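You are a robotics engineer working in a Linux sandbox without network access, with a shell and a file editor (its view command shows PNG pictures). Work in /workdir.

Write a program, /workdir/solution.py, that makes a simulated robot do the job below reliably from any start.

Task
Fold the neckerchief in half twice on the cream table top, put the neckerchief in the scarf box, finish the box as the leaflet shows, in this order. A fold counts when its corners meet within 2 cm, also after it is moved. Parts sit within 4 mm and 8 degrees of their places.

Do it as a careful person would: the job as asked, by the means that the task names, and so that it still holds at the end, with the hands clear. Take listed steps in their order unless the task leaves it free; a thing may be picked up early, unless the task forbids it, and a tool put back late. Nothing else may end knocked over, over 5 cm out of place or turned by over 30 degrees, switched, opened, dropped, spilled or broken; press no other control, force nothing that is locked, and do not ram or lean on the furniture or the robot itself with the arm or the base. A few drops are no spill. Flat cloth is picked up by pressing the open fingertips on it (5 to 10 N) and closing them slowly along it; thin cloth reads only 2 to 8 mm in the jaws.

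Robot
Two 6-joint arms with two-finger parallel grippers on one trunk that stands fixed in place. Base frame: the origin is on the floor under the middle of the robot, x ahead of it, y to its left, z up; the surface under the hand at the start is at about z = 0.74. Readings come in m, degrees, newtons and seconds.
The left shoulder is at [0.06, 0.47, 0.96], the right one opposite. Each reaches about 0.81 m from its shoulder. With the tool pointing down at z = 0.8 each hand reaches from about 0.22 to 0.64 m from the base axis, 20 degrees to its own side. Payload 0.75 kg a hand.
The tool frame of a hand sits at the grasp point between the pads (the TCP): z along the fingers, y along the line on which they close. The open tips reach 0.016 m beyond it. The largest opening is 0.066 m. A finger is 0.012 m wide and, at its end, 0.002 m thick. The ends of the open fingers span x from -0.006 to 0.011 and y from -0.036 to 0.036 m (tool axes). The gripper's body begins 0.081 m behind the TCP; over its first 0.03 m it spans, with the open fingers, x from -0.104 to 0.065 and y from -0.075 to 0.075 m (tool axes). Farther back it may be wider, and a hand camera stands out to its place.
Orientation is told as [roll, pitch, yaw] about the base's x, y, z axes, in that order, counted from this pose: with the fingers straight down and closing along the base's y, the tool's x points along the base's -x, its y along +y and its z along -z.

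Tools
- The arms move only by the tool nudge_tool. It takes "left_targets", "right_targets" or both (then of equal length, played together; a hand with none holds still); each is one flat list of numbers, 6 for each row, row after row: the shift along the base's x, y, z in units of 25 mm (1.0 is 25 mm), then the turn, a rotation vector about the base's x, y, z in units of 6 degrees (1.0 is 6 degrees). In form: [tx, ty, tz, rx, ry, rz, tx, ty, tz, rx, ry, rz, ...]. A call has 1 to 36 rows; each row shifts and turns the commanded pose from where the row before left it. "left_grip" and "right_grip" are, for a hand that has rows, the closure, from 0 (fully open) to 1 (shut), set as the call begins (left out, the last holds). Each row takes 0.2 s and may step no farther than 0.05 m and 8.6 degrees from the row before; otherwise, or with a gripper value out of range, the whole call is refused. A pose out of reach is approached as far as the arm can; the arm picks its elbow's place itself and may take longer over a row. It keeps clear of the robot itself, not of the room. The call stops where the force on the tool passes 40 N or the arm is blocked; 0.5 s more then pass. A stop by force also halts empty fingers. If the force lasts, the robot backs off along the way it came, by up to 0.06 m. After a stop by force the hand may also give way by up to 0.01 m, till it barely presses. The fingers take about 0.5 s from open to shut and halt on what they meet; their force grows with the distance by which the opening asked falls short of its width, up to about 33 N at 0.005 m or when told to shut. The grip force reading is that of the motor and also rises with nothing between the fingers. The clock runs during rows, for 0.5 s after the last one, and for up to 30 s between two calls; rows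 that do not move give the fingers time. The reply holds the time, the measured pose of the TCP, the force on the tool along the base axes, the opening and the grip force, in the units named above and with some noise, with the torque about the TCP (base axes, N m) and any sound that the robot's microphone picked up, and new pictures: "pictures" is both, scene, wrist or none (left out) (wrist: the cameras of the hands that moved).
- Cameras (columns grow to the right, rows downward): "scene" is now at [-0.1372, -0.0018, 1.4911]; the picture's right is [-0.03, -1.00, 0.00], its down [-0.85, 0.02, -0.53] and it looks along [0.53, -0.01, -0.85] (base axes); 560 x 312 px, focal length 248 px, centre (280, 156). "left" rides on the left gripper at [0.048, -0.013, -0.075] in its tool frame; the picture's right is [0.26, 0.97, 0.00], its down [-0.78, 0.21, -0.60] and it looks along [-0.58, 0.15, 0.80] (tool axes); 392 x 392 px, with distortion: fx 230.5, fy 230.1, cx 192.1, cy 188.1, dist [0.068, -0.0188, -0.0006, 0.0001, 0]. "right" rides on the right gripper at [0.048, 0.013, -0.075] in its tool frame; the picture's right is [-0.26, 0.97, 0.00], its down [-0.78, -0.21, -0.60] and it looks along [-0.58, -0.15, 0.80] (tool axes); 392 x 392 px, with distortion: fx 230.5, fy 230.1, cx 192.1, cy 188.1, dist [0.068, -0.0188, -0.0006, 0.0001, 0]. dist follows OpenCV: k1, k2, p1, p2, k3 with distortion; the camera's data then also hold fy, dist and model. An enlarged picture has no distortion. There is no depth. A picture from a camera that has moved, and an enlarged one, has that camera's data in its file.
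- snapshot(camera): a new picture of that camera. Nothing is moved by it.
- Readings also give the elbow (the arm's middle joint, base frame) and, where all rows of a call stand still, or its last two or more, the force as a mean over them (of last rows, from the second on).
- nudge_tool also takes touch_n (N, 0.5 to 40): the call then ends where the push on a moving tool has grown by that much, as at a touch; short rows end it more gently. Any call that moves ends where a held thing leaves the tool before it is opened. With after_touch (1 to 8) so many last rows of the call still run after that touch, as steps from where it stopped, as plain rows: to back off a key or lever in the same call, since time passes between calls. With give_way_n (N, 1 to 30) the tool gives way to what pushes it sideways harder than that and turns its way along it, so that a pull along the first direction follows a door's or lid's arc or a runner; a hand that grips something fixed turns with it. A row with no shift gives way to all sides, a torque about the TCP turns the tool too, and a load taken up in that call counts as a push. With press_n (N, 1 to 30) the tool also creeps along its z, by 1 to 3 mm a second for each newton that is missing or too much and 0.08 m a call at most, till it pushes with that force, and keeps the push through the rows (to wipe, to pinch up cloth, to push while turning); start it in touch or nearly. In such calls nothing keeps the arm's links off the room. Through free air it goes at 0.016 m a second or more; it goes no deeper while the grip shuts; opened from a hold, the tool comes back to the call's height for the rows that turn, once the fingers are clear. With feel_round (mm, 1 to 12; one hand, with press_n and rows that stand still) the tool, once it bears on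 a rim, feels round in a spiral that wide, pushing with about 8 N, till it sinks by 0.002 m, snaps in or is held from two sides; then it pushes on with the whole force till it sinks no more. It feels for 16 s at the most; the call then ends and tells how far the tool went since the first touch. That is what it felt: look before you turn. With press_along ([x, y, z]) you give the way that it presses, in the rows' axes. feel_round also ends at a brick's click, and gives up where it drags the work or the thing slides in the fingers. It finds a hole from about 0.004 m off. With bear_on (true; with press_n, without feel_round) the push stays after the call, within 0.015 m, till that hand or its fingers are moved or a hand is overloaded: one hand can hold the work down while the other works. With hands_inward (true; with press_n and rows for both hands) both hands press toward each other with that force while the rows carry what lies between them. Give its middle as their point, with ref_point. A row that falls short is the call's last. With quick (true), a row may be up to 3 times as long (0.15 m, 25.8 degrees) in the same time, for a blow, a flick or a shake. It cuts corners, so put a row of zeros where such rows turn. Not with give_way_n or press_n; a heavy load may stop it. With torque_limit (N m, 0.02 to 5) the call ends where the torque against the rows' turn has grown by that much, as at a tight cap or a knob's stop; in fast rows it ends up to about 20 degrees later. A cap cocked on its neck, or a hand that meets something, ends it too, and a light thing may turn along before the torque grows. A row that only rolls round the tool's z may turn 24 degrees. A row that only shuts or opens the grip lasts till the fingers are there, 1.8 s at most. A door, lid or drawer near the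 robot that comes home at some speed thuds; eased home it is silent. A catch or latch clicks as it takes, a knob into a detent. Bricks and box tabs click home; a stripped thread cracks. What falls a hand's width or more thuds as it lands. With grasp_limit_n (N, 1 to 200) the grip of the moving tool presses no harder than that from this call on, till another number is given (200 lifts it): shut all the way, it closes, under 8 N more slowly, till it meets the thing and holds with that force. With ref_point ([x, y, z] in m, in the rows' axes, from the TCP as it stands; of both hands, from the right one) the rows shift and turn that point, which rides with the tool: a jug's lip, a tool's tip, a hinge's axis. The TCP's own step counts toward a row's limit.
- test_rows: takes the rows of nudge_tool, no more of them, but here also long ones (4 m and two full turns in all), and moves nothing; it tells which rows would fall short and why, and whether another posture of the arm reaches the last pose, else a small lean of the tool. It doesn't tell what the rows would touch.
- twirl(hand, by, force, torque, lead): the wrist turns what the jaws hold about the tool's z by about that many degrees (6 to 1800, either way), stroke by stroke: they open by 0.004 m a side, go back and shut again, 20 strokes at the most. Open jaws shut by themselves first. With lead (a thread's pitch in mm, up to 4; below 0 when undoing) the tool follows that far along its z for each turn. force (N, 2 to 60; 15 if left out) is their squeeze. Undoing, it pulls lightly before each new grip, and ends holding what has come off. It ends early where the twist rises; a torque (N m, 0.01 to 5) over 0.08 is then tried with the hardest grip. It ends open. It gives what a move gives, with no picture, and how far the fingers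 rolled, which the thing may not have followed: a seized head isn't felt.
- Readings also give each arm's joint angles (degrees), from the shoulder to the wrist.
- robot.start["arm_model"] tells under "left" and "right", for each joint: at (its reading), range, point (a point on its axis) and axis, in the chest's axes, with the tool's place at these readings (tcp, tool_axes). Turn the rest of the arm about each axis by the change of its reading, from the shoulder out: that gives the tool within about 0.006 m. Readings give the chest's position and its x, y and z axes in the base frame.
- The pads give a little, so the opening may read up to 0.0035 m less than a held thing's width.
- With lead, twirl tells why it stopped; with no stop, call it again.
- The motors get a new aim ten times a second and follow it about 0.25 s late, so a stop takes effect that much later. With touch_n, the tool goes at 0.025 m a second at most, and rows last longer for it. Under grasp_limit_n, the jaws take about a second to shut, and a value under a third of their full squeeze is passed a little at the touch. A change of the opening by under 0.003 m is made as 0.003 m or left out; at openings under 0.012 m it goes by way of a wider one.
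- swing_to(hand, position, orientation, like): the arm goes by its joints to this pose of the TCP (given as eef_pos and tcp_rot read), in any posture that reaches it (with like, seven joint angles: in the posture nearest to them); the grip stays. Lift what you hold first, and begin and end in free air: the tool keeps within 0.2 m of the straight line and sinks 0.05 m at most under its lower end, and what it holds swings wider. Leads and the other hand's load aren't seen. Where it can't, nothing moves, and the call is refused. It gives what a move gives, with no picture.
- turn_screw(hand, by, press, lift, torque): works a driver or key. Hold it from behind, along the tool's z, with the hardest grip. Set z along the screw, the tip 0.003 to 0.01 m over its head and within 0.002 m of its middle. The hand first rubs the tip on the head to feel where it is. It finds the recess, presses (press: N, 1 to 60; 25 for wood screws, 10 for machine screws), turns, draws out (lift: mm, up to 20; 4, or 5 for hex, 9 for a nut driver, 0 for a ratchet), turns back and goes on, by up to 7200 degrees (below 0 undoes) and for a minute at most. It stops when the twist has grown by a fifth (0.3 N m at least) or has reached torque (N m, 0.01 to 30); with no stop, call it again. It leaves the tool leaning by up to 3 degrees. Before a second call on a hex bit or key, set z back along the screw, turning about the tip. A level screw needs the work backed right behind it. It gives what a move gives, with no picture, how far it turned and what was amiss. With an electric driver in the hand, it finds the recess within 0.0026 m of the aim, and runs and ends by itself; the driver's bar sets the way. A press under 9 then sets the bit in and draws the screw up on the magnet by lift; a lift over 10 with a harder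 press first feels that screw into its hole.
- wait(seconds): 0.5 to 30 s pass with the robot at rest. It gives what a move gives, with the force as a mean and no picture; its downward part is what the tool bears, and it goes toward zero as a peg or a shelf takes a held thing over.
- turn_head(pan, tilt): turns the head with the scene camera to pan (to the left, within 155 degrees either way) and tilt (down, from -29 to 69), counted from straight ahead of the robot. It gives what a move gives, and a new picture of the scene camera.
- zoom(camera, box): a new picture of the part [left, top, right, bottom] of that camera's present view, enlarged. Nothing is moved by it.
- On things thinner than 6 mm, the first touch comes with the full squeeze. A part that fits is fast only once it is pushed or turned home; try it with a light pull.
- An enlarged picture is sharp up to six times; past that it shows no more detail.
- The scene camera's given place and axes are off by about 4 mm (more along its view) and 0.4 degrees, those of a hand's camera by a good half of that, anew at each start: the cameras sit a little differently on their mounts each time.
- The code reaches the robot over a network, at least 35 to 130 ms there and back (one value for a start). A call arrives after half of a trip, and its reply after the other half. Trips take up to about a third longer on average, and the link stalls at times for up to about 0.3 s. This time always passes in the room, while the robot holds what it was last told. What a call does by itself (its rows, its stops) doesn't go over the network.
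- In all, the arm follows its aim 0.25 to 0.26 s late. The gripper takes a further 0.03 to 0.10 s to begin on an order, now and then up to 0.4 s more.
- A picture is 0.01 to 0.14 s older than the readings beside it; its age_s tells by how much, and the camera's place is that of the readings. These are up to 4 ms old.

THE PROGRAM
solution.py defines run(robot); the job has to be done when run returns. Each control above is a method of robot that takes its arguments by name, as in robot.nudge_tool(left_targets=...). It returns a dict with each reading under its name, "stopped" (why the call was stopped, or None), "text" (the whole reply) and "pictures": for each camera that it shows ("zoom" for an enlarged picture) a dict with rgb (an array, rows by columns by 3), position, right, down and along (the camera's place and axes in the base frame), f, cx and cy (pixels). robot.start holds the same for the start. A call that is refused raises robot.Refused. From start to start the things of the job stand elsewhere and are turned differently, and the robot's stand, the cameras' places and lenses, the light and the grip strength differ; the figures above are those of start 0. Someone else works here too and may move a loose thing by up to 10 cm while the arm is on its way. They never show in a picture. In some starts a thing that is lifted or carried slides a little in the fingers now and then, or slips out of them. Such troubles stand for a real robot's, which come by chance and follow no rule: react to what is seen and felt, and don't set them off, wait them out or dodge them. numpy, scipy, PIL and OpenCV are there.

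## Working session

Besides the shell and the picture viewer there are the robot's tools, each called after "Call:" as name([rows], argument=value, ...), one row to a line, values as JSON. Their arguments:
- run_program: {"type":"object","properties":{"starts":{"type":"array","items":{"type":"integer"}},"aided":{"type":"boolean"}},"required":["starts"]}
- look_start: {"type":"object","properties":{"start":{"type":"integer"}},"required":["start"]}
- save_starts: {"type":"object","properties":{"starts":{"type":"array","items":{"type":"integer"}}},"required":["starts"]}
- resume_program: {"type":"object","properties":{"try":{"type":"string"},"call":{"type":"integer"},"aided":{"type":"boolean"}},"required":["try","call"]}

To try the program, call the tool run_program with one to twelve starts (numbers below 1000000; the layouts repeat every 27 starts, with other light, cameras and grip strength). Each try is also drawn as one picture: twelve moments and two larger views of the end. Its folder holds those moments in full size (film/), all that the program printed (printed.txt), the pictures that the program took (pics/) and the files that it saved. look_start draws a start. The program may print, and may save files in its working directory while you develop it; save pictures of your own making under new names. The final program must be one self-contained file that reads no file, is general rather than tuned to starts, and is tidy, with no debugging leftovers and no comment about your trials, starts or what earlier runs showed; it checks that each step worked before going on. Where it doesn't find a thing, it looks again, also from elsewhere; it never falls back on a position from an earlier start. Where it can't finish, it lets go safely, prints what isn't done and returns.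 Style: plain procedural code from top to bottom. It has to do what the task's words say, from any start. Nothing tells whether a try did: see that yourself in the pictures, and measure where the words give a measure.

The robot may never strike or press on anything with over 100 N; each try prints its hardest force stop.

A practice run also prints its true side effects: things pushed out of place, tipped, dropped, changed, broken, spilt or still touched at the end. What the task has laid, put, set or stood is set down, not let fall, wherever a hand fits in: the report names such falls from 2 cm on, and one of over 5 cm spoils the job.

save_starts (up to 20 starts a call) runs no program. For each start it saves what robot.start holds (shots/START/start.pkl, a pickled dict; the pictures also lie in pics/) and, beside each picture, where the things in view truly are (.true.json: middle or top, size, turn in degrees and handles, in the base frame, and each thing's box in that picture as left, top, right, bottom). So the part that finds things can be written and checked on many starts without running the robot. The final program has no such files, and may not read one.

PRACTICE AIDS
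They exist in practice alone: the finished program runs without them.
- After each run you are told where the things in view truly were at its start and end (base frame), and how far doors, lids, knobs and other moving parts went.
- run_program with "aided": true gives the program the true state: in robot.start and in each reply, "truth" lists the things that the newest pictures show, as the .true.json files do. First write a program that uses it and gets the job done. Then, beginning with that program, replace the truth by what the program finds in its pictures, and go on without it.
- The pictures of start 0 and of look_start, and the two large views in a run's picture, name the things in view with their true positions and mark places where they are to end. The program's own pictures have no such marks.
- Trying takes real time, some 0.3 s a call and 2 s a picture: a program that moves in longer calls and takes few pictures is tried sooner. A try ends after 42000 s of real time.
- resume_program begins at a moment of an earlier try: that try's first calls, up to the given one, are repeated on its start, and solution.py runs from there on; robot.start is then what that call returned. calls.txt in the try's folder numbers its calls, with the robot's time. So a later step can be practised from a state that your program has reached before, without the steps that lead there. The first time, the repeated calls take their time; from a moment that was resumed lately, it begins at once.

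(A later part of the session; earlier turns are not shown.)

```bash
cd /workdir; cat dev/p3_see.py dev/p4_gifts.py
```

```text
# ---------------------------------------------------------------- finding the gifts

# In the leaflet's order: the body's size, its redness and blueness, the hues (directions in the plane of these
# two) that it shows in light and shade, and its pocket's place across the box.
GIFTS = {
    "scent bottle": ((0.0385, 0.0205, 0.024), (0.36, 0.19), (-5, 48), 0.0905),
    "cedar block": ((0.0265, 0.0265, 0.031), (0.44, -0.27), (-52, -15), 0.0428),
    "ring case": ((0.0295, 0.0295, 0.030), (-0.50, -0.14), (160, 245), -0.0010),
    "guest soap": ((0.036, 0.026, 0.028), (0.15, 0.50), (45, 95), -0.0490),
    "lip balm": ((0.023, 0.023, 0.029), (0.17, -1.10), (-92, -66), -0.0945),
}
ROUNDING = 0.002                            # radius of the gifts' edges
COMPASS = np.array([heading(angle) for angle in range(0, 360, 10)])


def gift_mask(view, name):
    """The pixels that have the gift's colour."""
    if "colour" not in view:
        view["colour"] = colour(view, blur=0.6)
    red, blue, _ = view["colour"]
    _, own, (first, last), _ = GIFTS[name]
    share = np.hypot(red, blue) / np.linalg.norm(own)
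    mask = ((np.degrees(np.arctan2(blue, red)) - first) % 360 < last - first) & (share > 0.4) & (share < 1.8)
    if name == "scent bottle":              # red cloth next to white looks pink
        mask &= cv2.dilate((red > 0.72).astype(np.uint8), np.ones((5, 5))) == 0
    return cv2.morphologyEx(mask.astype(np.uint8), cv2.MORPH_OPEN, cv2.getStructuringElement(cv2.MORPH_CROSS, (3, 3)))


def pixel_size(view, point):
    return dist(view["T"][:3, 3], point) / view["f"][0]


def gift_patches(view, name):
    """Patches of the gift's colour and of about its size, likeliest first: (score, xy, pixels)."""
    size, own = GIFTS[name][:2]
    mask = gift_mask(view, name)
    band = (0.014 if name == "guest soap" else 0.005) / pixel_size(view, on_level(view, view["centre"], 0.02))
    count, labels = cv2.connectedComponents(cv2.dilate(mask, np.ones((int(np.clip(band, 3, 45)),) * 2)))
    patches = []
    for label in range(1, count):
        rows, columns = np.nonzero((labels == label) & (mask > 0))
        if len(rows) < 12:
            continue
        pixels = np.c_[columns, rows] + 0.5
        xy = on_level(view, pixels.mean(0), size[2] / 2)[:2]
        whole = project(view, apply(flat_frame([*xy, 20]), block(*size[:2], 0, size[2])))
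        areas = [cv2.contourArea(cv2.convexHull(p.astype(np.float32))) for p in (pixels, whole)]
        off = dist([np.median(part[rows, columns]) for part in view["colour"][:2]], own)
        if 0.2 < areas[0] / areas[1] < 1.5 and len(rows) > 0.4 * areas[0] and off < 0.25:
            patches.append((abs(np.log(areas[0] / areas[1] / 0.85)) + 5 * off, xy, pixels))
    return sorted(patches, key=lambda patch: patch[0])


def spread_of(view, points, rounding=0.0):
    """How far the picture of these points reaches in each direction, in pixels."""
    return (project(view, points) @ COMPASS.T).max(0) + rounding / pixel_size(view, points.mean(0))


def gift_misses(view, size, T, pixels):
    """By how much a gift's outline in the picture passes that of its model at the frame T."""
    core = block(size[0] - 2 * ROUNDING, size[1] - 2 * ROUNDING, ROUNDING, size[2] - ROUNDING)
    seen = (pixels @ COMPASS.T).max(0) + 0.5
    return (seen - spread_of(view, apply(T, core), ROUNDING)) * pixel_size(view, T[:3, 3])


def lenient(misses):
    """Misses in millimetres, weighted so that a hidden part of an outline counts for little."""
    mm = misses * 1000
    return np.where(mm > 0, np.sqrt(2 * (np.hypot(1, mm) - 1)), -0.7 * np.sqrt(np.log1p((mm / 0.7) ** 2)))


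def fit_gift(view, size, xy, pixels, height=0.0):
    """The place (x, y, yaw of the long side) that explains a patch best, and how badly it does."""
    fits = [least_squares(lambda p: lenient(gift_misses(view, size, flat_frame(p, height), pixels)), [*xy, yaw],
                          x_scale=[1e-3, 1e-3, 3.0], max_nfev=20)
            for yaw in range(0, 90 if size[0] == size[1] else 180, 30)]
    best = min(fits, key=lambda fit: fit.cost)
    return best.x, float(np.sqrt(np.mean(best.fun ** 2)))


def table_middle():
    """The y of the middle of the free part of the table, between the box and the lid."""
    return W["middle"]


def survey():
    """With the hands out of the way: notes where the box, the lid, the cloth and the gifts are."""
    park(*HANDS)
    look()
    for name in ("lid", "box"):
        place = find_carton(name, W["overview"])
        if place is not None and dist(place[:2], W[name][:2]) > 0.012 and (name == "lid" or dist(W["lid"][:2], W["box"][:2]) > 0.25):
            place = locate_carton(name)[0]
            W[name] = W[name] if place is None else place
    y = table_middle()
    found, cloth = {}, []
    for side in (1, -1):
        view = look_at([above((x, y + side * across), 0.0) for x in (0.22, 0.8) for across in (-0.03, 0.68)])
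        for name in GIFTS:
            for score, xy, _ in gift_patches(view, name):
                if 0.17 < xy[0] < 0.85 and abs(xy[1] - y) < 0.72:
                    on_lid = dist(xy, W["lid"][:2]) < 0.2 and clearance([above(xy, 0.0)], carton_blocks("lid")) < 0.01
                    found.setdefault(name, []).append((score + 2 * on_lid + 8 * max(xy[0] - 0.78, 0), tuple(xy)))
        rgb, seen = plan_of(view, (0.2, y - 0.7), (0.8, y + 0.7), 0.01, 0.005)
        cloth.append(seen & cloth_red(view, rgb))
    W["gifts"] = {name: np.array(min(places)[1]) for name, places in found.items() if min(places)[0] < 2.9}
    cover = cv2.resize((cloth[0] | cloth[1]).astype(np.float32), None, fx=0.25, fy=0.25, interpolation=cv2.INTER_AREA)
    W["cloth"] = np.argwhere(cover > 0.2) * 0.02 + [0.208, y - 0.692]


def cloth_red(view, rgb=None):
    red, blue, _ = colour(view, rgb, 0.6)
    return (red > 0.58) & (blue > -0.08)


def gift_in(view, name, near, within, height=0.0):
    """The place of the gift as this picture shows it within some distance of `near`, or None."""
    fits = [fit_gift(view, GIFTS[name][0], xy, pixels, height) for _, xy, pixels in gift_patches(view, name)[:3]
            if dist(xy, near[:2]) < within + height]
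    place, miss = min(fits, key=lambda fit: fit[1], default=(None, 9))
    note("gift_in", name, view["camera"], place, "%.2f" % miss)
    return place if miss < 1.3 else None


# ---------------------------------------------------------------- room for the hands

PLATE = [-0.325, 0.0, 0.0, 0.5, 1.0, 0.11]  # blocks: x, y, yaw, half length, half width, height


def carton_blocks(name):
    length, width, _ = SHAPES[name][0]
    if name == "box":
        return np.array([[*W["box"], length, width, BOX_HIGH]])
    return np.array([[*W["lid"], length, width, LID_HIGH], [*W["lid"], 0.04, 0.07, 0.052]])


def blocks_but(*skipped):
    """All that stands in the way, but for the named things."""
    blocks = [[PLATE]] + [carton_blocks(name) for name in SHAPES if name not in skipped]
    blocks += [[[*xy, 0, 0.017, 0.017, 0.035]] for name, xy in W["gifts"].items() if name not in skipped]
    blocks += [[[*xy, 0, 0.01, 0.01, W["cloth high"]]] for xy in W["cloth"] if "cloth" not in skipped]
    return np.vstack(blocks)


def clearance(points, blocks):
    """The least distance from the points to the blocks; below zero inside one."""
    d = np.asarray(points)[:, None] - np.c_[blocks[:, :2], W["table"] + blocks[:, 5]]
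    c, s = heading(blocks[:, 2])
    out = np.stack([abs(d[..., 0] * c + d[..., 1] * s) - blocks[:, 3],
                    abs(d[..., 1] * c - d[..., 0] * s) - blocks[:, 4], d[..., 2]], -1)
    return float((np.linalg.norm(np.maximum(out, 0), axis=-1) + np.minimum(out.max(-1), 0)).min())


def gripper_points(T, width):
    fingers = [[x, side * (width / 2 + 0.002 + 0.3 * back), TIP - back] for back in (0, 0.012, 0.025, 0.045, 0.07)
               for side in (-1, 1) for x in (-0.006 - 0.1 * back, 0.008 + 0.1 * back)]
    body = [[x, y, -0.081] for x, y in ((0.02, -0.075), (0.02, 0.075), (-0.02, -0.075), (-0.02, 0.075),
                                        (0.06, -0.02), (0.06, 0.02), (0.03, 0.0))]
    return apply(T, fingers + body + [[-0.104, -0.03, -0.105], [-0.104, 0.03, -0.105]])


def touch_down(hand, force=3.0, **options):
    return still([hand], 4, press_n=force, press_along=[0, 0, -1], **options)


def lift(hands, by, **options):
    return glide({hand: [shifted(pose(hand), UP * by)] for hand in hands}, step=0.015, **options)


def back_off(hand, by):
    """Draws the fingers back along their own line."""
    glide({hand: [shifted(pose(hand), -by * pose(hand)[:3, 2])]}, step=0.015)


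def over_all(hand, goal, **options):
    """Takes the empty hand to a pose by a way that passes over everything on the table."""
    for T in (pose(hand), goal):
        short = W["table"] + 0.11 - apply(T, [0, 0, TIP])[2]
        high = shifted(T, UP * short)
        if short > 0.01 and reaches(hand, high):
            swing({hand: high}, step=0.035)
    swing({hand: goal}, step=0.03, **options)


# ---------------------------------------------------------------- the gifts

GIFT_SQUEEZE = 15
POCKET_ROW, POCKET_TOP, POCKET_FLOOR = 0.123, 0.016, 0.004


def grip_pose(place, grip, height=0.0):
    """The tool's pose on a gift that stands at place; grip: the yaw from the gift's own, and the lean."""
    return tool_pose(above(place, 0.017 + height), place[2] + grip[0], grip[1], depth=TIP - 0.003)


def grip_width(name, grip):
    return GIFTS[name][0][0 if round(grip[0] / 90) % 2 else 1]


def pose_cost(hand, T, width, blocks, room):
    """How awkward a pose over the table is; None if the hand cannot take it and come to it along its fingers."""
    q = solve_arm(hand, T)
    if q is None or not reaches(hand, shifted(T, -0.06 * T[:3, 2])) or not reaches(hand, shifted(T, UP * 0.04)):
        return None
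    return 0.4 * abs(q[5]) + 300 * max(room - clearance(gripper_points(T, width), blocks), 0)


def plan_grip(hand, name, place, turns, leans, height=0.0):
    """The best grip among these turns and leans, with its cost; the grip is None if there is none."""
    blocks, best = blocks_but(name, *["box", "cloth"] * (height > 0)), (None, np.inf)
    for yaw in turns:
        for lean in leans:
            grip = yaw, lean if abs(wrap(place[2] + yaw - outward(hand, place))) < 90 else -lean
            cost = pose_cost(hand, grip_pose(place, grip, height), grip_width(name, grip) + 0.02, blocks, 0.006)
            if cost is not None:
                cost += abs(grip[1]) / 20 + abs(wrap(yaw, 90)) / 10
                best = min(best, (grip, cost), key=lambda choice: choice[1])
                break
    return best


def any_grip(hand, name, place, height=0.0):
    return plan_grip(hand, name, place, range(0, 360, 15), range(0, 61, 6), height)


def holds(hand, width):
    return width - 0.005 < opening(hand) < width + 0.003


def take_gift(hand, name, place, grip, height=0.0):
    """Looks at the gift from close by and grips it. Gives the gift's frame in the tool's, or None."""
    width = grip_width(name, grip)
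    T = grip_pose(place, grip, height)
    over_all(hand, shifted(T, -0.06 * T[:3, 2]), grips={hand: JAWS}, rest=2, pictures="wrist")
    seen = gift_in(hand_view(hand), name, place, 0.012, height)
    period = 90 if GIFTS[name][0][0] == GIFTS[name][0][1] else 180
    if seen is None or abs(wrap(seen[2] - place[2], period)) > 20:
        return None
    place = np.r_[seen[:2], place[2] + wrap(seen[2] - place[2], period)]
    T = grip_pose(place, grip, height)
    near = shifted(T, -0.03 * T[:3, 2])
    glide({hand: [near]}, step=0.015, rest=1, grips={hand: width + 0.02 + 0.0004 * abs(wrap(grip[0], 90))})
    settle({hand: near})
    glide({hand: [T]}, step=0.01, rest=1)
    settle({hand: T}, 0.0015)
    note("at grip", (pose(hand) - T)[:3, 3] * 1000)
    still([hand], 5, {hand: 0}, grasp_limit_n=GIFT_SQUEEZE)
    note("gripped", opening(hand), W["reply"][hand + "_gripper_force"], (pose(hand) - T)[:3, 3] * 1000)
    askew = abs(wrap(grip[0], 90)) > 20 and width < opening(hand) < np.hypot(*GIFTS[name][0][:2])
    if not holds(hand, width) and not askew:
        still([hand], 3, {hand: min(opening(hand) + 0.02, JAWS)})
        back_off(hand, 0.06)
        return None
    if holds(hand, width):                  # the jaws have turned it square to themselves, and centred it
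        place[2] += wrap(grip[0], 90)
    held = np.linalg.inv(pose(hand)) @ flat_frame(place, height)
    held[1, 3] = 0.0
    return held


def low_path(hand, name, held, now, goal):
    """Poses that carry a gift upright from the frame `now` to just over its goal (x, y, yaw), no higher than need be."""
    size, blocks = GIFTS[name][0], blocks_but(name)
    start = np.r_[now[:2, 3], bearing(now[:, 0])]
    roll = [wrap(bearing(np.cross((flat_frame(place) @ np.linalg.inv(held))[:3, 1], UP)) - outward(hand, place))
            for place in (start, goal)]
    spin = roll[1] - roll[0] + outward(hand, goal) - outward(hand, start)
    count = int(max(dist(start[:2], goal[:2]) / 0.02, abs(spin) / 7)) + 2
    places = np.linspace(start, [goal[0], goal[1], start[2] + spin], count)
    heights = []
    for place in places:
        points = np.vstack([apply(flat_frame(place), block(*size[:2], 0, 0.01)),
                            gripper_points(flat_frame(place) @ np.linalg.inv(held), size[0])])
        height = 0.014
        while height < 0.12 and clearance(points + UP * height, blocks) < 0.014:
            height += 0.005
        heights.append(height)
    heights = [max(height - 0.012 * max(abs(i - k) - 1, 0) for k, height in enumerate(heights)) for i in range(count)]
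    return [flat_frame(place, height) @ np.linalg.inv(held) for place, height in zip(places, heights)]


def carry_gift(hand, name, held, goal):
    """Carries the gift to just over its goal; False if it has left the fingers."""
    path = low_path(hand, name, held, pose(hand) @ held, goal)
    for poses in (path[:1], path[1:]):
        glide({hand: poses}, step=0.021, rest=1)
        settle({hand: poses[-1]}, 0.005, 1)
        if opening(hand) < GIFTS[name][0][1] - 0.006:
            return False
    return True


def set_down(hand, held, place, height=0.0):
    """Lowers what the hand holds till it stands, and lets go."""
    goal = flat_frame(place, height) @ np.linalg.inv(held)
    glide({hand: [shifted(goal, UP * 0.006)]}, step=0.008, rest=1)
    settle({hand: shifted(goal, UP * 0.006)}, 0.003, 2)
    for _ in range(3):
        high = pose(hand)[2, 3] - goal[2, 3]
        if high > 0.001:
            glide({hand: [shifted(pose(hand), -UP * (high + 0.001))]}, step=0.005, rest=1)
    note("set down", ((pose(hand) @ held) - flat_frame(place, height))[:3, 3] * 1000)
    still([hand], 3, {hand: min(opening(hand) + 0.016, JAWS)})
    back_off(hand, 0.06)


def free_spot(hand, name, place, grip, price):
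    """The place on bare table, clear of all else, to which the hand can carry the gift at the lowest price(xy)."""
    blocks, y = blocks_but(name), table_middle()
    spots = [(price(xy), xy) for xy in np.mgrid[0.26:0.63:0.02, y - 0.6:y + 0.61:0.02].reshape(2, -1).T
             if 0.24 < dist(xy, shoulder(hand)[:2]) < 0.68]
    spots = [(cost + 60 * max(0.06 - room, 0), xy) for cost, xy in spots if cost < np.inf
             for room in [clearance([above(xy, 0.0)], blocks)] if room > 0.035]
    square = np.r_[place[:2], place[2] + wrap(grip[0], 90)]
    held = np.linalg.inv(grip_pose(place, grip)) @ flat_frame(square)
    choices = []
    for cost, xy in sorted(spots, key=lambda spot: spot[0])[:40]:
        for yaw in range(0, 360, 45):
            awkward = pose_cost(hand, flat_frame([*xy, yaw]) @ np.linalg.inv(held), GIFTS[name][0][0] + 0.016, blocks, 0.015)
            if awkward is not None:
                choices.append((cost + awkward, (*xy, yaw)))
    for _, goal in sorted(choices)[:60]:
        if reaches(hand, *low_path(hand, name, held, flat_frame(square), goal), margin=1.0):
            return np.array(goal)
    return None


def move_gift(hand, name, place, price, height=0.0):
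    """Moves a gift to a free spot of the table."""
    grip = any_grip(hand, name, place, height)[0]
    goal = None if grip is None else free_spot(hand, name, place, grip, price)
    note("move", hand, name, place, grip, goal)
    if goal is None:
        raise Trouble(f"the {name} cannot be reached")
    held = take_gift(hand, name, place, grip, height)
    if held is not None and carry_gift(hand, name, held, goal):
        set_down(hand, held, goal)


def locate_gift(name):
    """The place of a gift that the last survey has found, and the height of what it stands on."""
    xy = W["gifts"].get(name)
    if xy is not None:
        view = look_at([above(xy, 0.015)], 0.04)
        place = gift_in(view, name, xy, 0.02)
        if place is not None:
            return place, 0.0
    return None, 0.0


def in_cloth_zone(xy, margin=0.0):
    """Whether the cloth passes here as it is spread, folded and drawn into the box."""
    x, y = xy[0] - margin, xy[1]
    return (x < 0.69 and abs(y - cloth_middle()) < 0.29 + margin) or (x < W["box"][0] + 0.25 and W["box"][1] - 0.05 - margin < y < cloth_middle())


def clear_the_table():
    """Moves the gifts that stand where the cloth is to be spread to one side."""
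    for attempt in range(14):
        survey()
        inside = [name for name, xy in W["gifts"].items() if in_cloth_zone(xy)]
        if not inside:
            return
        name = sorted(inside, key=lambda name: W["gifts"][name][0])[attempt // 7 % len(inside)]
        place, height = locate_gift(name)
        if place is None:
            continue
        hand = min(HANDS, key=lambda hand: any_grip(hand, name, place, height)[1] + 1.5 * (hand == "left"))
        move_gift(hand, name, place, lambda xy: np.inf if in_cloth_zone(xy, 0.03) else
                  3 * dist(xy, place[:2]) + 20 * max(dist(xy, shoulder(hand)[:2]) - 0.53, 0), height)
    raise Trouble("the table could not be cleared for the cloth")


def pocket_place(name):
    return np.r_[apply(flat_frame(W["box"]), [POCKET_ROW, GIFTS[name][3], 0])[:2], W["box"][2] + 90]


def push_home(hand, held, goal, rim, home):
    """Sets what the hand holds over its seat, whose rim and floor are at these heights, and pushes it in."""
    def height():
        return (pose(hand) @ held)[2, 3] - W["table"]

    def off(tag):  # DEV
        T = np.linalg.inv(flat_frame(goal)) @ pose(hand) @ held  # DEV
        note(tag, T[:3, 3] * 1000, np.degrees(turn_of(T[:3, :3])), W["reply"][hand + "_ft_force"], opening(hand))  # DEV
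    for room, within in ((0.011, 0.0015), (0.004, 0.0008)):
        over = flat_frame(goal, rim + room) @ np.linalg.inv(held)
        glide({hand: [over]}, step=0.008, rest=1)
        settle({hand: over}, within, 3)
    off("over")
    still([hand], 8, press_n=8)
    off("pressed")
    if abs(height() - rim) < 0.003:
        still([hand], 5, press_n=8, feel_round=4)
        off("felt")
    for force in (11, 14, 17):
        before = height()
        if home + 0.0015 < before < rim - 0.003:
            still([hand], 8, press_n=force)
            off("more")
        if before - height() < 0.0007 and before < home + 0.004:
            break
    return height() < home + 0.006


def seat_gift(name, place, grip):
    """Takes the gift with upright fingers and pushes it into its pocket; puts it back if it won't go in."""
    hand = "right"
    held = take_gift(hand, name, place, grip)
    goal = np.r_[pocket_place(name)[:2], W["box"][2] + (90 if name == "scent bottle" else 0) - grip[0]]
    if held is None or not carry_gift(hand, name, held, goal):
        return
    if push_home(hand, held, goal, POCKET_TOP, POCKET_FLOOR):
        still([hand], 3, {hand: opening(hand) + 0.008})
        back_off(hand, 0.06)
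    elif carry_gift(hand, name, held, place):
        set_down(hand, held, place)


def is_seated(name):
    """Whether the head camera shows the gift down in its pocket."""
    length, width, high = GIFTS[name][0]
    pocket, sunk = pocket_place(name), POCKET_TOP - 0.002
    view = look_at([above(pocket, 0.025)], 0.04)
    for _, xy, pixels in gift_patches(view, name)[:2]:
        place, miss = fit_gift(view, (length, width, high + POCKET_FLOOR - sunk), xy, pixels, sunk)
        note("seated?", name, place - pocket, miss)
        if dist(place[:2], pocket[:2]) < 0.004 and miss < 1.3:
            return True
    return False


def pack_gift(name):
    size = GIFTS[name][0]
    for attempt in range(12):
        survey()
        box = locate_carton("box")[0]
        if box is None:
            continue
        W["box"] = box
        if is_seated(name):
            return
        place, height = locate_gift(name)
        if place is None:
            continue
        turns = (0, 90, 180, 270) if size[0] == size[1] else (0, 180) if name == "scent bottle" else (90, 270)
        grip, cost = plan_grip("right", name, place, turns, [0])
        note("pack", name, place, grip, cost)
        if cost < 2.0 and height == 0:
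            seat_gift(name, place, grip)
        elif any_grip("right", name, place, height)[1] < 3.0:
            move_gift("right", name, place, lambda xy: 5 * dist(xy, (0.42, W["box"][1] + 0.22)), height)
        else:
            move_gift("left", name, place, lambda xy: 15 * dist(xy, (0.33, -0.02)), height)
    raise Trouble(f"the {name} is not in its pocket")
```

```bash
cd /workdir; cat dev/p5_lid.py dev/p6_print.py
```

```text
# ---------------------------------------------------------------- the lid

RIBBON, KNOT = 0.025, 0.027                 # widths; the knot's is along the lid's long side
LID_HOME = BOX_HIGH + 0.002 - LID_HIGH      # height of the lid's rim when it sits on the box


def lid_marks(eye):
    """Points on the edges of the lid's navy fields that show well from `eye`, and points just inside these."""
    length, width, _ = SHAPES["lid"][0]
    marks = [(x, RIBBON / 2, 0, 1) for x in np.arange(0.03, length - 0.01, 0.008)]
    marks += [(RIBBON / 2, y, 1, 0) for y in np.arange(0.08, width - 0.005, 0.006)]
    marks += [(x, width, 0, -1) for x in np.arange(0.025, length - 0.01, 0.012)]
    marks += [(length, y, -1, 0) for y in np.arange(0.025, width - 0.01, 0.012)]
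    marks = np.vstack([np.array(marks) * [a, b, a, b] for a in (1, -1) for b in (1, -1)])
    outer = (abs(marks[:, :2]) == [length, width]).any(1)
    marks = marks[~outer | (((eye[:2] - marks[:, :2]) * marks[:, 2:]).sum(1) > 0)]
    top = np.full(len(marks), LID_HIGH)
    return np.c_[marks[:, :2], top], np.c_[marks[:, :2] + 0.001 * marks[:, 2:], top]


def fit_lid(view, T, spread, reaches_px):
    """The lid's frame, from a guess T and the spread of its errors (turns, shifts); None if it isn't there."""
    red, blue, _ = colour(view)
    rgb = view["rgb"] / W[view["camera"]]["tint"]
    points, inner = lid_marks(apply(np.linalg.inv(T), view["T"][:3, 3]))
    x = np.zeros(6)
    for reach in reaches_px:
        pixels = project(view, apply(nudged(T, x), points))
        normal = project(view, apply(nudged(T, x), inner)) - pixels
        along = project(view, apply(nudged(T, x), points + np.cross(inner - points, UP))) - pixels
        along /= np.linalg.norm(along, axis=1, keepdims=True)
        normal -= along * (normal * along).sum(1, keepdims=True)
        normal /= np.linalg.norm(normal, axis=1, keepdims=True)
        steps = np.arange(-reach - 3, reach + 3.01, 0.5)
        lines = pixels[:, None] + normal[:, None] * steps[:, None]
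        blueness, warmth, inside = sample(blue - red, lines), sample(rgb[..., 0] - 0.5 * rgb[..., 2], lines), in_picture(view, lines)
        fits = (blueness[:, 12:] > 0.35) & (blueness[:, :-12] < 0.15) & (warmth[:, :-12] > 0.15) & inside[:, 12:] & inside[:, :-12]
        fall = (warmth[:, 5:-7] - warmth[:, 7:-5]) * fits
        found = np.flatnonzero(fall.max(1) > 0.02)
        if len(found) < 25:
            return None
        best = fall[found] * (fall[found] > 0.6 * fall[found].max(1, keepdims=True))
        best *= abs(np.arange(fall.shape[1]) - fall[found].argmax(1)[:, None]) < 5
        seen = pixels[found] + normal[found] * (best @ steps[6:-6] / best.sum(1))[:, None]

        def misses(x):
            return ((project(view, apply(nudged(T, x), points[found])) - seen) * normal[found]).sum(1)
        x = least_squares(lambda x: np.r_[misses(x), x / spread], x, loss="soft_l1", f_scale=reach / 6, x_scale=spread).x
    note("fit_lid", view["camera"], len(found), "%.2f" % np.median(abs(misses(x))), np.degrees(x[:3]), x[3:] * 1000)
    return nudged(T, x) if np.median(abs(misses(x))) < 0.7 else None


def over_box(xy):
    return clearance([above(xy, 0.0)], carton_blocks("box")) < 0.11


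def locate_lid():
    """The lid's frame wherever it lies, on the table or on the box; None if it isn't seen."""
    place = find_carton("lid", look())
    if place is None:
        return None
    view = look_at(carton_corners("lid", place), 0.05)
    if not over_box(place):
        return fit_lid(view, flat_frame(place), [1e-4, 1e-4, 0.1, 0.01, 0.01, 1e-4], (15, 8, 4, 3))
    middle = on_level(view, project(view, above(place, LID_HIGH)), LID_HIGH + LID_HOME)
    return fit_lid(view, flat_frame([*middle[:2], place[2]], LID_HOME), [0.1, 0.1, 0.1, 0.02, 0.02, 0.015], (20, 10, 5, 3))


def lid_in_hand(hand, held, spread=(0.05, 0.005, 0.03, 0.004, 0.004, 0.001)):
    """The lid's frame in the tool's, as the hand's camera shows it; None if it isn't where it should be."""
    view = hand_view(hand)
    dump("lid", (view, pose(hand) @ held))
    T = fit_lid(view, pose(hand) @ held, spread, (20, 10, 5, 3))
    return None if T is None else np.linalg.inv(pose(hand)) @ T


def knot_grips(hand, lid):
    """The tool's poses on the knot that the arm can take, best first."""
    poses = []
    for yaw in (90, -90):
        for lean in (0, 10, -10, 20, -20, 30, -30):
            T = lid @ tool_pose([0, 0, LID_HIGH + 0.005 + 0.00015 * abs(lean)], yaw, lean)
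            if reaches(hand, T) and reaches(hand, shifted(T, UP * 0.07)):
                poses.append((abs(lean) / 10 + abs(solve_arm(hand, T)[5]), T))
                break
    return [T for _, T in sorted(poses, key=lambda choice: choice[0])]


def take_lid(hand, lid, T):
    """Grips the lid by its knot. Gives the lid's frame in the tool's, or None."""
    grip = np.linalg.inv(lid) @ T
    over_all(hand, shifted(T, UP * 0.06), grips={hand: 0.05}, rest=2, pictures="wrist")
    seen = lid_in_hand(hand, np.linalg.inv(pose(hand)) @ lid, (0.003, 0.003, 0.02, 0.004, 0.004, 0.002))
    if seen is None or gap(pose(hand) @ seen, lid)[0] > 0.01:
        return None
    T = pose(hand) @ seen @ grip
    glide({hand: [shifted(T, UP * 0.025)]}, step=0.015, rest=1)
    settle({hand: shifted(T, UP * 0.025)})
    glide({hand: [T]}, step=0.008, rest=1)
    settle({hand: T}, 0.0015)
    still([hand], 5, {hand: 0}, grasp_limit_n=30)
    note("knot", opening(hand), W["reply"][hand + "_gripper_force"])
    if not holds(hand, KNOT):
        still([hand], 3, {hand: 0.05})
        back_off(hand, 0.06)
        return None
    return np.linalg.inv(grip)


def carry_lid(hand, held, frames, step=0.02):
    """Takes the lid through these frames. Gives its frame in the tool's, seen anew, or None if it is gone."""
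    glide({hand: [T @ np.linalg.inv(held) for T in frames]}, step=step, rest=2, pictures="wrist")
    if not holds(hand, KNOT):
        return None
    seen = lid_in_hand(hand, held)
    return held if seen is None else seen


def lid_to_middle(hand, held):
    """Lays the lid, lengthwise like the box, on the middle of the table, where both hands reach it."""
    lid = pose(hand) @ held
    start = np.r_[lid[:2, 3], bearing(lid[:, 0])]
    goal = np.array([0.355, max(0.0, W["box"][1] + 0.29), 0.0])
    yaw = outward(hand, start) + wrap(bearing(np.cross(pose(hand)[:3, 1], UP)) - outward(hand, start))
    goal[2] = start[2] + (wrap(-start[2], 180) if hand == "right" else -90 - yaw if yaw < 45 else 90 - yaw)
    if hand == "right":
        frames = [flat_frame(place, max(lid[2, 3] - W["table"], BOX_HIGH) + 0.018) for place in (start, goal)]
    else:                                   # it turns where it is clear of the robot
        first, last = np.r_[0.41, start[1:]], np.array([0.41, (start[1] + goal[1]) / 2, goal[2]])
        frames = [flat_frame(place, 0.025) for place in (start, first, (first + last) / 2, last, goal)]
    held = carry_lid(hand, held, frames)
    if held is not None:
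        set_down(hand, held, goal)


def put_lid_on(held):
    hand = "right"
    lid = pose(hand) @ held
    start = np.r_[lid[:2, 3], bearing(lid[:, 0])]
    goal = np.r_[W["box"][:2], start[2] + wrap(W["box"][2] - start[2], 180)]
    held = carry_lid(hand, held, [flat_frame(start, BOX_HIGH + 0.022), flat_frame(goal, BOX_HIGH + 0.018)])
    if held is None:
        return
    if push_home(hand, held, goal, BOX_HIGH, LID_HOME):
        still([hand], 3, {hand: 0.045})
        back_off(hand, 0.06)
    else:
        lid_to_middle(hand, held)


def close_box():
    for attempt in range(10):
        survey()
        lid = locate_lid()
        if lid is None:
            continue
        place = lid[:2, 3]
        note("lid", lid[:3, 3], np.degrees(lid[2, :2]))
        if over_box(place) and abs(lid[2, 3] - W["table"] - LID_HOME) < 0.007 and lid[2, 2] > np.cos(np.radians(1.6)):
            return
        hand = "right" if dist(place, shoulder("right")[:2]) < 0.62 and knot_grips("right", lid) else "left"
        if not knot_grips(hand, lid):
            raise Trouble("the lid cannot be reached")
        box = locate_carton("box")[0] if hand == "right" and not over_box(place) else None
        held = take_lid(hand, lid, knot_grips(hand, lid)[0])
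        if held is not None and box is not None:
            W["box"] = box
            put_lid_on(held)
        elif held is not None:
            lid_to_middle(hand, held)
    raise Trouble("the lid is not on the box")


# ---------------------------------------------------------------- reading the neckerchief's print

CLOTH = 0.39                                # length of a side
LYING = 0.002                               # height of the cloth's upper face on the table
CELL = 0.002


def ink_of_print(u, v):
    """The print at the distances u and v from two edges: 1 is white, 0 red and -1 blue."""
    inside = np.minimum(np.minimum(u, CLOTH - u), np.minimum(v, CLOTH - v))
    i, j = np.round((u - CLOTH / 2) / 0.03), np.round((v - CLOTH / 2) / 0.03)
    off = abs(u - CLOTH / 2 - 0.03 * i) + abs(v - CLOTH / 2 - 0.03 * j)
    dots = np.where((i + j) % 2, off < 0.008, 0.6 * (off < 0.0035)) * (inside > 0.06)
    return dots + (abs(inside - 0.0172) < 0.0033) - 1.0 * (abs(inside - 0.0455) < 0.0055)


def soft_print(blur):
    """The blurred print, one cell a millimetre."""
    if ("print", blur) not in W:
        u, v = (np.mgrid[:round(CLOTH * 1000), :round(CLOTH * 1000)] + 0.5) / 1000
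        W["print", blur] = cv2.GaussianBlur(ink_of_print(u, v).astype(np.float32), (0, 0), blur * 1000)
    return W["print", blur]


def cloth_plan(view, low, high, height=LYING, cell=CELL):
    """The inks that a picture shows between two corners of the table, redrawn from above."""
    fine, seen = plan_of(view, low, np.asarray(high) + 1e-6, height, cell / 2)
    red, blue, light = colour(view, fine, 0.5)
    if view["camera"] != "scene":           # the black fingers hide what is behind them
        seen &= cv2.dilate(((light < -1.1) & (red < 0.3) & (blue < 0.3)).astype(np.uint8), np.ones((5, 5))) == 0
    ink = np.clip((0.8 - red) / 0.6, 0, 1) * np.clip((0.28 - blue) / 0.08, -1, 1)
    rows, columns = np.array(ink.shape) // 2 * 2
    ink, red, seen, dark = (cv2.resize(part[:rows, :columns].astype(np.float32), (columns // 2, rows // 2), interpolation=cv2.INTER_AREA)
                            for part in (ink * seen, cloth_red(view, fine) & seen, seen, light < -0.9))
    return {"ink": ink, "red": red > 0.5, "seen": seen > 0.9, "dark": dark, "low": np.asarray(low) + cell / 4, "cell": cell}


def plan_at(plan, points, blur):
    """The blurred ink at these points of the table, and how well they are seen."""
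    if blur not in plan:
        plan[blur] = [cv2.GaussianBlur(plan[part].astype(np.float32), (0, 0), blur / plan["cell"]) for part in ("ink", "seen")]
    return [map_coordinates(part, ((points - plan["low"]) / plan["cell"]).T, order=1) for part in plan[blur]]


def print_misses(plan, sheet, uv, blur):
    """How the plan differs from the print at the cloth points uv, laid out by sheet = (corner, way of u, way of v)."""
    ink, seen = plan_at(plan, on_sheet(sheet, uv), blur)
    due = map_coordinates(soft_print(blur + 0.0003), uv.T * 1000 - 0.5, order=1, mode="nearest")
    return (ink - seen * due) / max(np.linalg.norm(seen * due), 1e-3) + (seen.mean() < 0.4) / np.sqrt(len(uv))


def on_sheet(sheet, uv):
    return sheet[0] + np.asarray(uv, float) @ sheet[1:]


def patch(u_range, v_range):
    return np.mgrid[u_range[0]:u_range[1]:0.0025, v_range[0]:v_range[1]:0.0025].reshape(2, -1).T


def fit_print(plan, sheet, uv, blurs=(0.003, 0.0015)):
    """Shifts, turns and shears the sheet till its print matches the plan at uv; gives it with what is left over."""
    middle = uv.mean(0)

    def laid(x):
        ways = np.array([heading(x[2]) * x[4], heading(x[3]) * x[5]])
        return np.vstack([x[:2] - middle @ ways, ways])
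    x = guess = np.r_[on_sheet(sheet, middle), bearing(sheet[1]), bearing(sheet[2]), 1.0, 1.0]
    for blur in blurs:
        x = least_squares(lambda x: np.r_[print_misses(plan, laid(x), uv, blur), (x - guess) * [12, 12, 0.008, 0.008, 2, 2]], x,
                          x_scale=[1e-3, 1e-3, 1.0, 1.0, 0.02, 0.02], max_nfev=12).x
    return laid(x), float((print_misses(plan, laid(x), uv, blurs[-1]) ** 2).sum())


CORNER_PATCH = patch((0.006, 0.085), (0.006, 0.085))


def find_corners(plan, limit=0.5):
    """The cloth's corners that lie flat and in sight, clearest first: (sheet, how badly the print matches)."""
    ink = cv2.GaussianBlur(plan["ink"], (0, 0), 0.002 / plan["cell"])
    reach = int(0.1 / plan["cell"])
    grid = np.stack(np.mgrid[-reach:reach + 1, -reach:reach + 1], -1) * plan["cell"]
    halves = {1: [], -1: []}
    for angle in range(0, 360, 6):
        for side, misses in halves.items():
            u, v = grid @ heading(angle), grid @ heading(angle + 90 * side)
            used = ((v > 0.005) & (v < np.minimum(u, 0.062)) & (u < 0.085)).astype(np.float32)
            due = used * map_coordinates(soft_print(0.0023), [u * 1000, v * 1000], order=1, mode="nearest")
            misses.append(1 + (cv2.filter2D(ink * ink, -1, used) - 2 * cv2.filter2D(ink, -1, due)) / (due ** 2).sum())
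    first, second = np.array(halves[1]), np.array(halves[-1])
    both = np.array([first + np.roll(second, -k, 0) + 0.02 * abs(k - 15) for k in range(12, 19)])
    best = both.min((0, 1)) / 2
    fits = []
    while best.min() < limit + 0.25 and len(fits) < 8:
        i, j = np.unravel_index(best.argmin(), best.shape)
        k, angle = np.unravel_index(both[:, :, i, j].argmin(), both.shape[:2])
        sheet = np.array([plan["low"] + plan["cell"] * np.array([i, j]), heading(6 * angle), heading(6 * (angle + 12 + k))])
        fits.append(fit_print(plan, sheet, CORNER_PATCH))
        cv2.circle(best, (int(j), int(i)), int(0.035 / plan["cell"]), 9.0, -1)
    corners = []
    for sheet, miss in sorted(fits, key=lambda fit: fit[1]):
        if miss < limit and abs(sheet[1] @ sheet[2]) < 0.42 and all(dist(sheet[0], other[0]) > 0.025 for other, _ in corners):
            corners.append((sheet, miss))
    return corners


NODES = np.linspace(0.03, CLOTH - 0.03, 7)  # the print is followed from node to node


def node_patch(node):
    return patch(*np.clip(NODES[list(node), None] + [-0.045, 0.045], [0.006, 0.08], [CLOTH - 0.08, CLOTH - 0.006]))


def follow_print(plan, corner):
    """How the cloth lies as far as its print can be followed from a corner: a sheet for each node (i, j)."""
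    sheets, waiting, tried = {}, [(0.0, (0, 0), corner)], []
    while waiting:
        waiting.sort(key=lambda entry: -entry[0])
        _, node, guess = waiting.pop()
        if node in sheets or tried.count(node) > 1:
            continue
        tried.append(node)
        sheet, miss = fit_print(plan, guess, node_patch(node), (0.004, 0.002))
        uv = NODES[list(node)]
        if miss < 0.3 and dist(on_sheet(sheet, uv), on_sheet(guess, uv)) < 0.01 and abs(sheet[1] @ sheet[2]) < 0.45:
            sheets[node] = sheet
            waiting += [(miss, (node[0] + i, node[1] + j), sheet) for i, j in ((1, 0), (0, 1), (-1, 0), (0, -1))
                        if 0 <= node[0] + i < len(NODES) and 0 <= node[1] + j < len(NODES)]
    return sheets


def flipped(sheet):
    return sheet[[0, 2, 1]]


def follow_edge(plan, sheet):
    """How the border lies as far as it can be followed from a corner along its first edge: (length, sheet)."""
    found = [(0.04, sheet)]
    for u in np.arange(0.06, 0.33, 0.02):
        fit, miss = fit_print(plan, found[-1][1], patch((u - 0.03, u + 0.03), (0.006, 0.056)), (0.004, 0.002))
        if miss < 0.25 and dist(on_sheet(fit, (u, 0.02)), on_sheet(found[-1][1], (u, 0.02))) < 0.012:
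            found.append((u, np.array([on_sheet(fit, (u, 0)) - u * unit(fit[1]), unit(fit[1]), fit[2]])))
        elif u > found[-1][0] + 0.07:
            break
    return found[1:]


def flat_part(plan, corners):
    """The largest part of the cloth that can be followed from one of its corners."""
    best = {}
    for corner in corners:
        if all(dist(on_sheet(sheet, NODES[list(node)]), corner[0]) > 0.06 for node, sheet in best.items()):
            best = max(best, follow_print(plan, corner), key=len)
    return best


def by_edges(sheets):
    """The same sheets four times, told from each edge in turn; the next edge begins where this one ends."""
    edges = [sheets]
    for _ in range(3):
        edges.append({(j, len(NODES) - 1 - i): np.array([on_sheet(sheet, (CLOTH, 0)), sheet[2], -sheet[1]])
                      for (i, j), sheet in edges[-1].items()})
    return edges


def cloth_middle():
    """The y on which the cloth is spread: between box and lid, and as nearly ahead of the robot as can be."""
    return W["cloth middle"]


def see_cloth():
    """The plan of the table's middle, from the head camera."""
    low, high = np.array([0.2, cloth_middle() - 0.3]), np.array([0.68, cloth_middle() + 0.3])
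    view = look_at([above((x, y), 0.0) for x in (low[0] + 0.02, high[0]) for y in (low[1], high[1])], 0.0)
    plan = cloth_plan(view, low, high)
    plan["view"] = view  # DEV
    return plan


def cloth_outline(plan):
    """The outline of the largest piece of cloth in the plan, as cells and as a filled mask."""
    filled = np.zeros(plan["red"].shape, np.uint8)
    closed = cv2.morphologyEx(plan["red"].astype(np.uint8), cv2.MORPH_CLOSE, cv2.getStructuringElement(cv2.MORPH_ELLIPSE, (11, 11)))
    outlines = cv2.findContours(closed, cv2.RETR_EXTERNAL, cv2.CHAIN_APPROX_NONE)[0]
    if not outlines or max(map(cv2.contourArea, outlines)) * plan["cell"] ** 2 < 0.002:
        raise Trouble("the neckerchief is not in sight")
    outline = max(outlines, key=cv2.contourArea)
    return outline[:, 0, ::-1], cv2.drawContours(filled, [outline], -1, 1, -1)


def edge_spots(plan, way):
    """Places where the white stripe runs along the cloth's outline, farthest in this way first: (xy, way of the stripe)."""
    filled = cloth_outline(plan)[1]
    depth = cv2.distanceTransform(filled, cv2.DIST_L2, 5) * plan["cell"]
    cells = np.argwhere((depth > 0.011) & (depth < 0.021))
    white = np.maximum(plan["ink"], 0) * (depth > 0.004)
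    steps = np.linspace(-0.022, 0.022, 12)[:, None] / plan["cell"]
    ways = COMPASS[:18]
    lines = [np.moveaxis(cells[:, None] + steps * along, -1, 0) for along in ways]
    stripe = np.array([map_coordinates(white, line, order=1).mean(1) for line in lines])
    on_cloth = np.array([np.minimum(map_coordinates(depth, line, order=1).min(1) / 0.006, 1) for line in lines])
    scores = 0.05 * np.minimum(stripe / 0.6, 1) + 0.03 * on_cloth + cells @ way * plan["cell"]
    spots = []
    for k in np.argsort(-scores.max(0)):
        xy = plan["low"] + cells[k] * plan["cell"]
        if len(spots) < 8 and all(dist(xy, other) > 0.03 for other, _ in spots):
            spots.append((xy, ways[scores[:, k].argmax()]))
    return spots
```

```bash
cd /workdir; ls runs | tail -8; ls runs/098*/ | head -40; cat runs/098*/log.txt | cut -c1-220; cat tmp/xv.py; cat dev/off.py; cat dev/mock.py
```

```text
095_start24
095_start5
095_start6
095_start9
096_start6
097_start6
098_start6
099_start6
344_peek_scoop_right.pkl
346_peek_slid_right.pkl
348_peek_scooped_right.pkl
369_peek_scoop_right.pkl
371_peek_slid_right.pkl
373_peek_scooped_right.pkl
381_x.pkl
calls.txt
film
film.png
log.txt
pics
printed.txt
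solution.py
549 #318 resumed 318 ['stopped', 'text', 'time_s', 'left_eef_pos', 'left_tcp_rot', 'left_ft_force']
559 #323 TRY {}
559 #325 before [ 0.569 -0.042  0.742  0.564 -0.043  0.744  0.564 -0.032  0.741  0.57  -0.032  0.742] 0.27
559 #325 before MEET [(5, 1, 0), (6, 3, 2)] max 13
559 #325 0.756
559 #325 TWICE [-1.591  6.486 -4.618 -9.034] 0.25477975016436555
573 #334 down [array([2.448, 1.26 , 2.098]), array([-0.978, -0.09 ,  2.956])]
579 #341 down [array([ 0.24 , -0.907,  2.881]), array([0.584, 0.777, 4.299])]
586 #345 slid [ 4.763 26.651 -0.098] [ 2.207  6.3   20.723]
591 #347 scooped 0.0
597 #351 raised 0.0
607 #355 TRY {}
607 #357 before [ 0.566 -0.051  0.742  0.561 -0.051  0.744  0.563 -0.041  0.741  0.569 -0.042  0.742] 0.27
607 #357 before MEET [(5, 1, 0), (6, 3, 2)] max 12
607 #357 0.752
607 #357 TWICE [-2.003  6.553 -4.492 -8.191] 0.2575673898750822
622 #366 down [array([-1.625,  1.823,  1.249]), array([ 0.618, -0.139,  2.507])]
629 #370 slid [10.267 21.683  0.022] [ 1.636  3.87  18.644]
634 #372 scooped 0.0
641 #376 raised 0.0
650 #381 end [ 0.566 -0.051  0.742  0.561 -0.051  0.744  0.563 -0.041  0.741  0.569 -0.042  0.742] 0.27
650 #381 end MEET [(5, 1, 0), (6, 3, 2)] max 12
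import sys; sys.path.insert(0,'dev')
from off import *
d=sorted(glob.glob('runs/%s*'%sys.argv[1]))[-1]
V,T=load(glob.glob(d+'/*_x.pkl')[0])
ims=[v['rgb'][:, 110:450] if v['rgb'].shape[1]>400 else v['rgb'][:312,26:366] for v in V]+[load(f)[0]['rgb'][:312,26:366] for f in sorted(glob.glob(d+'/*peek*.pkl'))]
montage('tmp/a.png',ims,int(sys.argv[2]),float(sys.argv[3]))
"""offline helper: from off import *"""
import glob,pickle,json,sys
for _p in sorted(glob.glob('/workdir/dev/p[1-7]*.py')): exec(compile(open(_p).read(),_p,'exec'))
np.set_printoptions(precision=3,suppress=True,linewidth=200)
def note(*a): print(*a)
def mark(*a): pass
def dump(*a): pass
def loadpic(base):
    p=json.load(open(base+'.json')); p['rgb']=cv2.imread(base+'.png')[...,::-1].copy()
    for k in('position','right','down','along'): p[k]=np.array(p[k])
    return p
def start(s):
    d=pickle.load(open(f'/workdir/shots/{s}/start.pkl','rb'))
    W.update(reply=d,table=.74,scene={'mount':np.eye(4)}); load_arms(d)
    v=view_of(d['pictures']['scene'],'scene'); learn_tint(v); W['overview']=v
    T={t['name']:t for t in json.load(open(f'/workdir/shots/{s}/pics/000_scene.true.json'))['things'] if 'centre' in t}
    return v,T
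def load(f):
    obj,st,T=pickle.load(open(f,'rb')); W.update(st); return obj,T
def montage(path,ims,cols,sc=1):
    ims=[cv2.resize(np.ascontiguousarray(i),None,fx=sc,fy=sc,interpolation=cv2.INTER_AREA if sc<1 else cv2.INTER_CUBIC) if sc!=1 else i for i in ims]
    ims=[np.dstack([i]*3) if i.ndim==2 else i for i in ims]
    H=max(i.shape[0] for i in ims); Wd=max(i.shape[1] for i in ims)
    ims=[cv2.copyMakeBorder(np.ascontiguousarray(i),0,H-i.shape[0]+2,0,Wd-i.shape[1]+2,0) for i in ims]
    while len(ims)%cols: ims.append(ims[0]*0)
    cv2.imwrite(path,np.vstack([np.hstack(ims[i:i+cols]) for i in range(0,len(ims),cols)])[...,::-1])
def draw_corners(v,plan,corners,T=None,sc=1.0):
    lo=plan['low']; hi=lo+np.array(plan['ink'].shape)*plan['cell']; c=.0015/sc
    im=plan_of(v,lo,hi,.002,c)[0][::-1,::-1].copy()
    def px(p): q=(np.asarray(p)[:2]-lo)/c; return (int(im.shape[1]-1-q[1]),int(im.shape[0]-1-q[0]))
    for sh,m in corners:
        for k in (1,2): cv2.line(im,px(sh[0]),px(sh[0]+.07*sh[k]),(0,255,0) if m<.5 else (0,160,255),1)
        cv2.putText(im,'%.2f'%m,px(sh[0]),0,.45,(0,0,0),1)
    if T and 'neckerchief' in T:
        for p in T['neckerchief']['own_corners']: cv2.circle(im,px(p),3,(0,255,255),1)
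    return im
def draw_nodes(v,plan,sheets,T=None,sc=1.0):
    im=draw_corners(v,plan,[],T,sc); lo=plan['low']; c=.0015/sc
    def px(p): q=(np.asarray(p)[:2]-lo)/c; return (int(im.shape[1]-1-q[1]),int(im.shape[0]-1-q[0]))
    for n,sh in sheets.items():
        p=on_sheet(sh,NODES[list(n)])
        for k in (1,2): cv2.line(im,px(p-.012*sh[k]),px(p+.012*sh[k]),(0,255,0),1)
    return im
def margins(grips,path,show=True):
    worst={}
    for h in HANDS:
        poses=[bar_poses(grips,*p)[h] for p in path]; q=solve_arm(h,poses[0],None,-30); out=[]
        for A,B in zip(poses,poses[1:]):
            Q=[]
            for t in np.linspace(0,1,7)[1:]:
                q=None if q is None else solve_arm(h,between(A,B,t),q,-60)
                if q is not None: Q.append(np.degrees(q))
            if q is None: out.append((-99,'X')); continue
            Q=np.array(Q); c=clearance(gripper_points(B,0),np.array([PLATE]))
            m=[Q[:,2].min()-20,Q[:,4].min()-8,126-Q[:,4].max(),175-abs(Q[:,5]).max(),175-abs(Q[:,3]).max(),c*1000,70-Q[:,1].max()]
            out.append((round(min(m)),'espRfPh'[int(np.argmin(m))]))
        if show: print(h,' '.join('%d%s'%o for o in out))
        worst[h]=min(out)
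    return worst
def run_dir(r): return '/workdir/runs/%s_start%s'%tuple(r.split('_'))
def zoom_at(d,call):
    """the zoom picture taken at (or last before) this call; W must be loaded"""
    z=[int(l.split()[0]) for l in open(d+'/calls.txt') if l.split()[-1]=='zoom']; P=sorted(glob.glob(d+'/pics/*_zoom.png'),key=lambda f:int(f.split('/')[-1].split('_')[0]))
    k=max(i for i,c in enumerate(z) if c<=call)
    return view_of(loadpic(P[k][:-4]),'scene')
"""dry run: python3 dev/mock.py mark.pkl  (runs solution.py on an ideal kinematic robot; pictures are stale)"""
import sys,os,pickle,glob; import numpy as np
os.makedirs('/workdir/tmp/mock',exist_ok=True); f=os.path.abspath(sys.argv[1]); os.chdir('/workdir/tmp/mock')
G={}; exec(compile(open('/workdir/solution.py').read(),'solution.py','exec'),G); W=G['W']
s,n=pickle.load(open(f,'rb')); R=G['Rotation']
def pic(v):
    T=v['given']; return dict(rgb=v['rgb'],position=T[:3,3],right=T[:3,0],down=T[:3,1],along=T[:3,2],f=v['f'][0],cx=v['centre'][0],cy=v['centre'][1])
P=pic(s['overview'])
class Mock:
    class Refused(Exception): pass
    def __init__(m): m.start=dict(s['reply'],pictures={}); m.r=m.start
    def out(m,**p): m.r=dict(m.r,stopped=None,text='',truth=None,pictures=p); return m.r
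    def snapshot(m,camera): return m.out(**{camera:P})
    def zoom(m,camera,box): return m.out(zoom=P)
    def wait(m,seconds): return m.out()
    def nudge_tool(m,**k):
        r=m.r=dict(m.r)
        for h in G['HANDS']:
            if h+'_targets' not in k: continue
            rows=np.reshape(k[h+'_targets'],(-1,6)); lim=3 if k.get('quick') else 1
            assert len(rows)<=36 and np.linalg.norm(rows[:,:3],axis=1).max()<=2*lim and np.linalg.norm(rows[:,3:],axis=1).max()<=1.433*lim,('refused',np.abs(rows).max(0))
            q=G['read_joints'](h,r); T=G['chain'](h,q)[0]; T[:3,3]=T[:3,3]; d=np.array(r[h+'_eef_pos'])-T[:3,3]; qs=[q]
            for row in rows:
                T=G['frame'](T[:3,3]+row[:3]*.025,G['turn'](np.radians(6*row[3:]))@T[:3,:3])
                for j in (0,):
                    q2=G['solve_arm'](h,W[h]['base']@T,q,-5)
                if q2 is None: print('MOCK short row',h,T[:3,3]); break
                q=q2; qs.append(q)
            jump=np.degrees(np.abs(np.diff(qs,axis=0))).max(0) if len(qs)>1 else 0
            if np.max(jump)>25 or len(sys.argv)>2 and np.max(jump)>1: print('MOCK',G['CALLS'][0],h,'rows',len(rows),'q',np.degrees(q).round(),'step',np.round(jump))
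            T=G['chain'](h,q)[0]; a=list(r[h+'_joint angles'])
            for i,j in enumerate(G['JOINTS']): a[j]=float(np.degrees(q[i]))
            r[h+'_joint angles']=a; r[h+'_eef_pos']=T[:3,3]+d*0; r[h+'_tcp_rot']=R.from_matrix(T[:3,:3]@G['FINGERS_DOWN']).as_euler('xyz',degrees=True)
            if h+'_grip' in k: r[h+'_grip_width']=max(.066*(1-k[h+'_grip']),.0032)
        return m.out(**({'left':P,'right':P} if k.get('pictures') else {}))
G['MOCK']=True; G['run'](Mock()); L=open('log.txt').read()
print(L[L.index('EXC'):][-600:] if 'EXC' in L else 'ok')
```

```bash
cd /workdir; python3 tmp/xv.py 098 3 1.3
```

```text
(no output)
```

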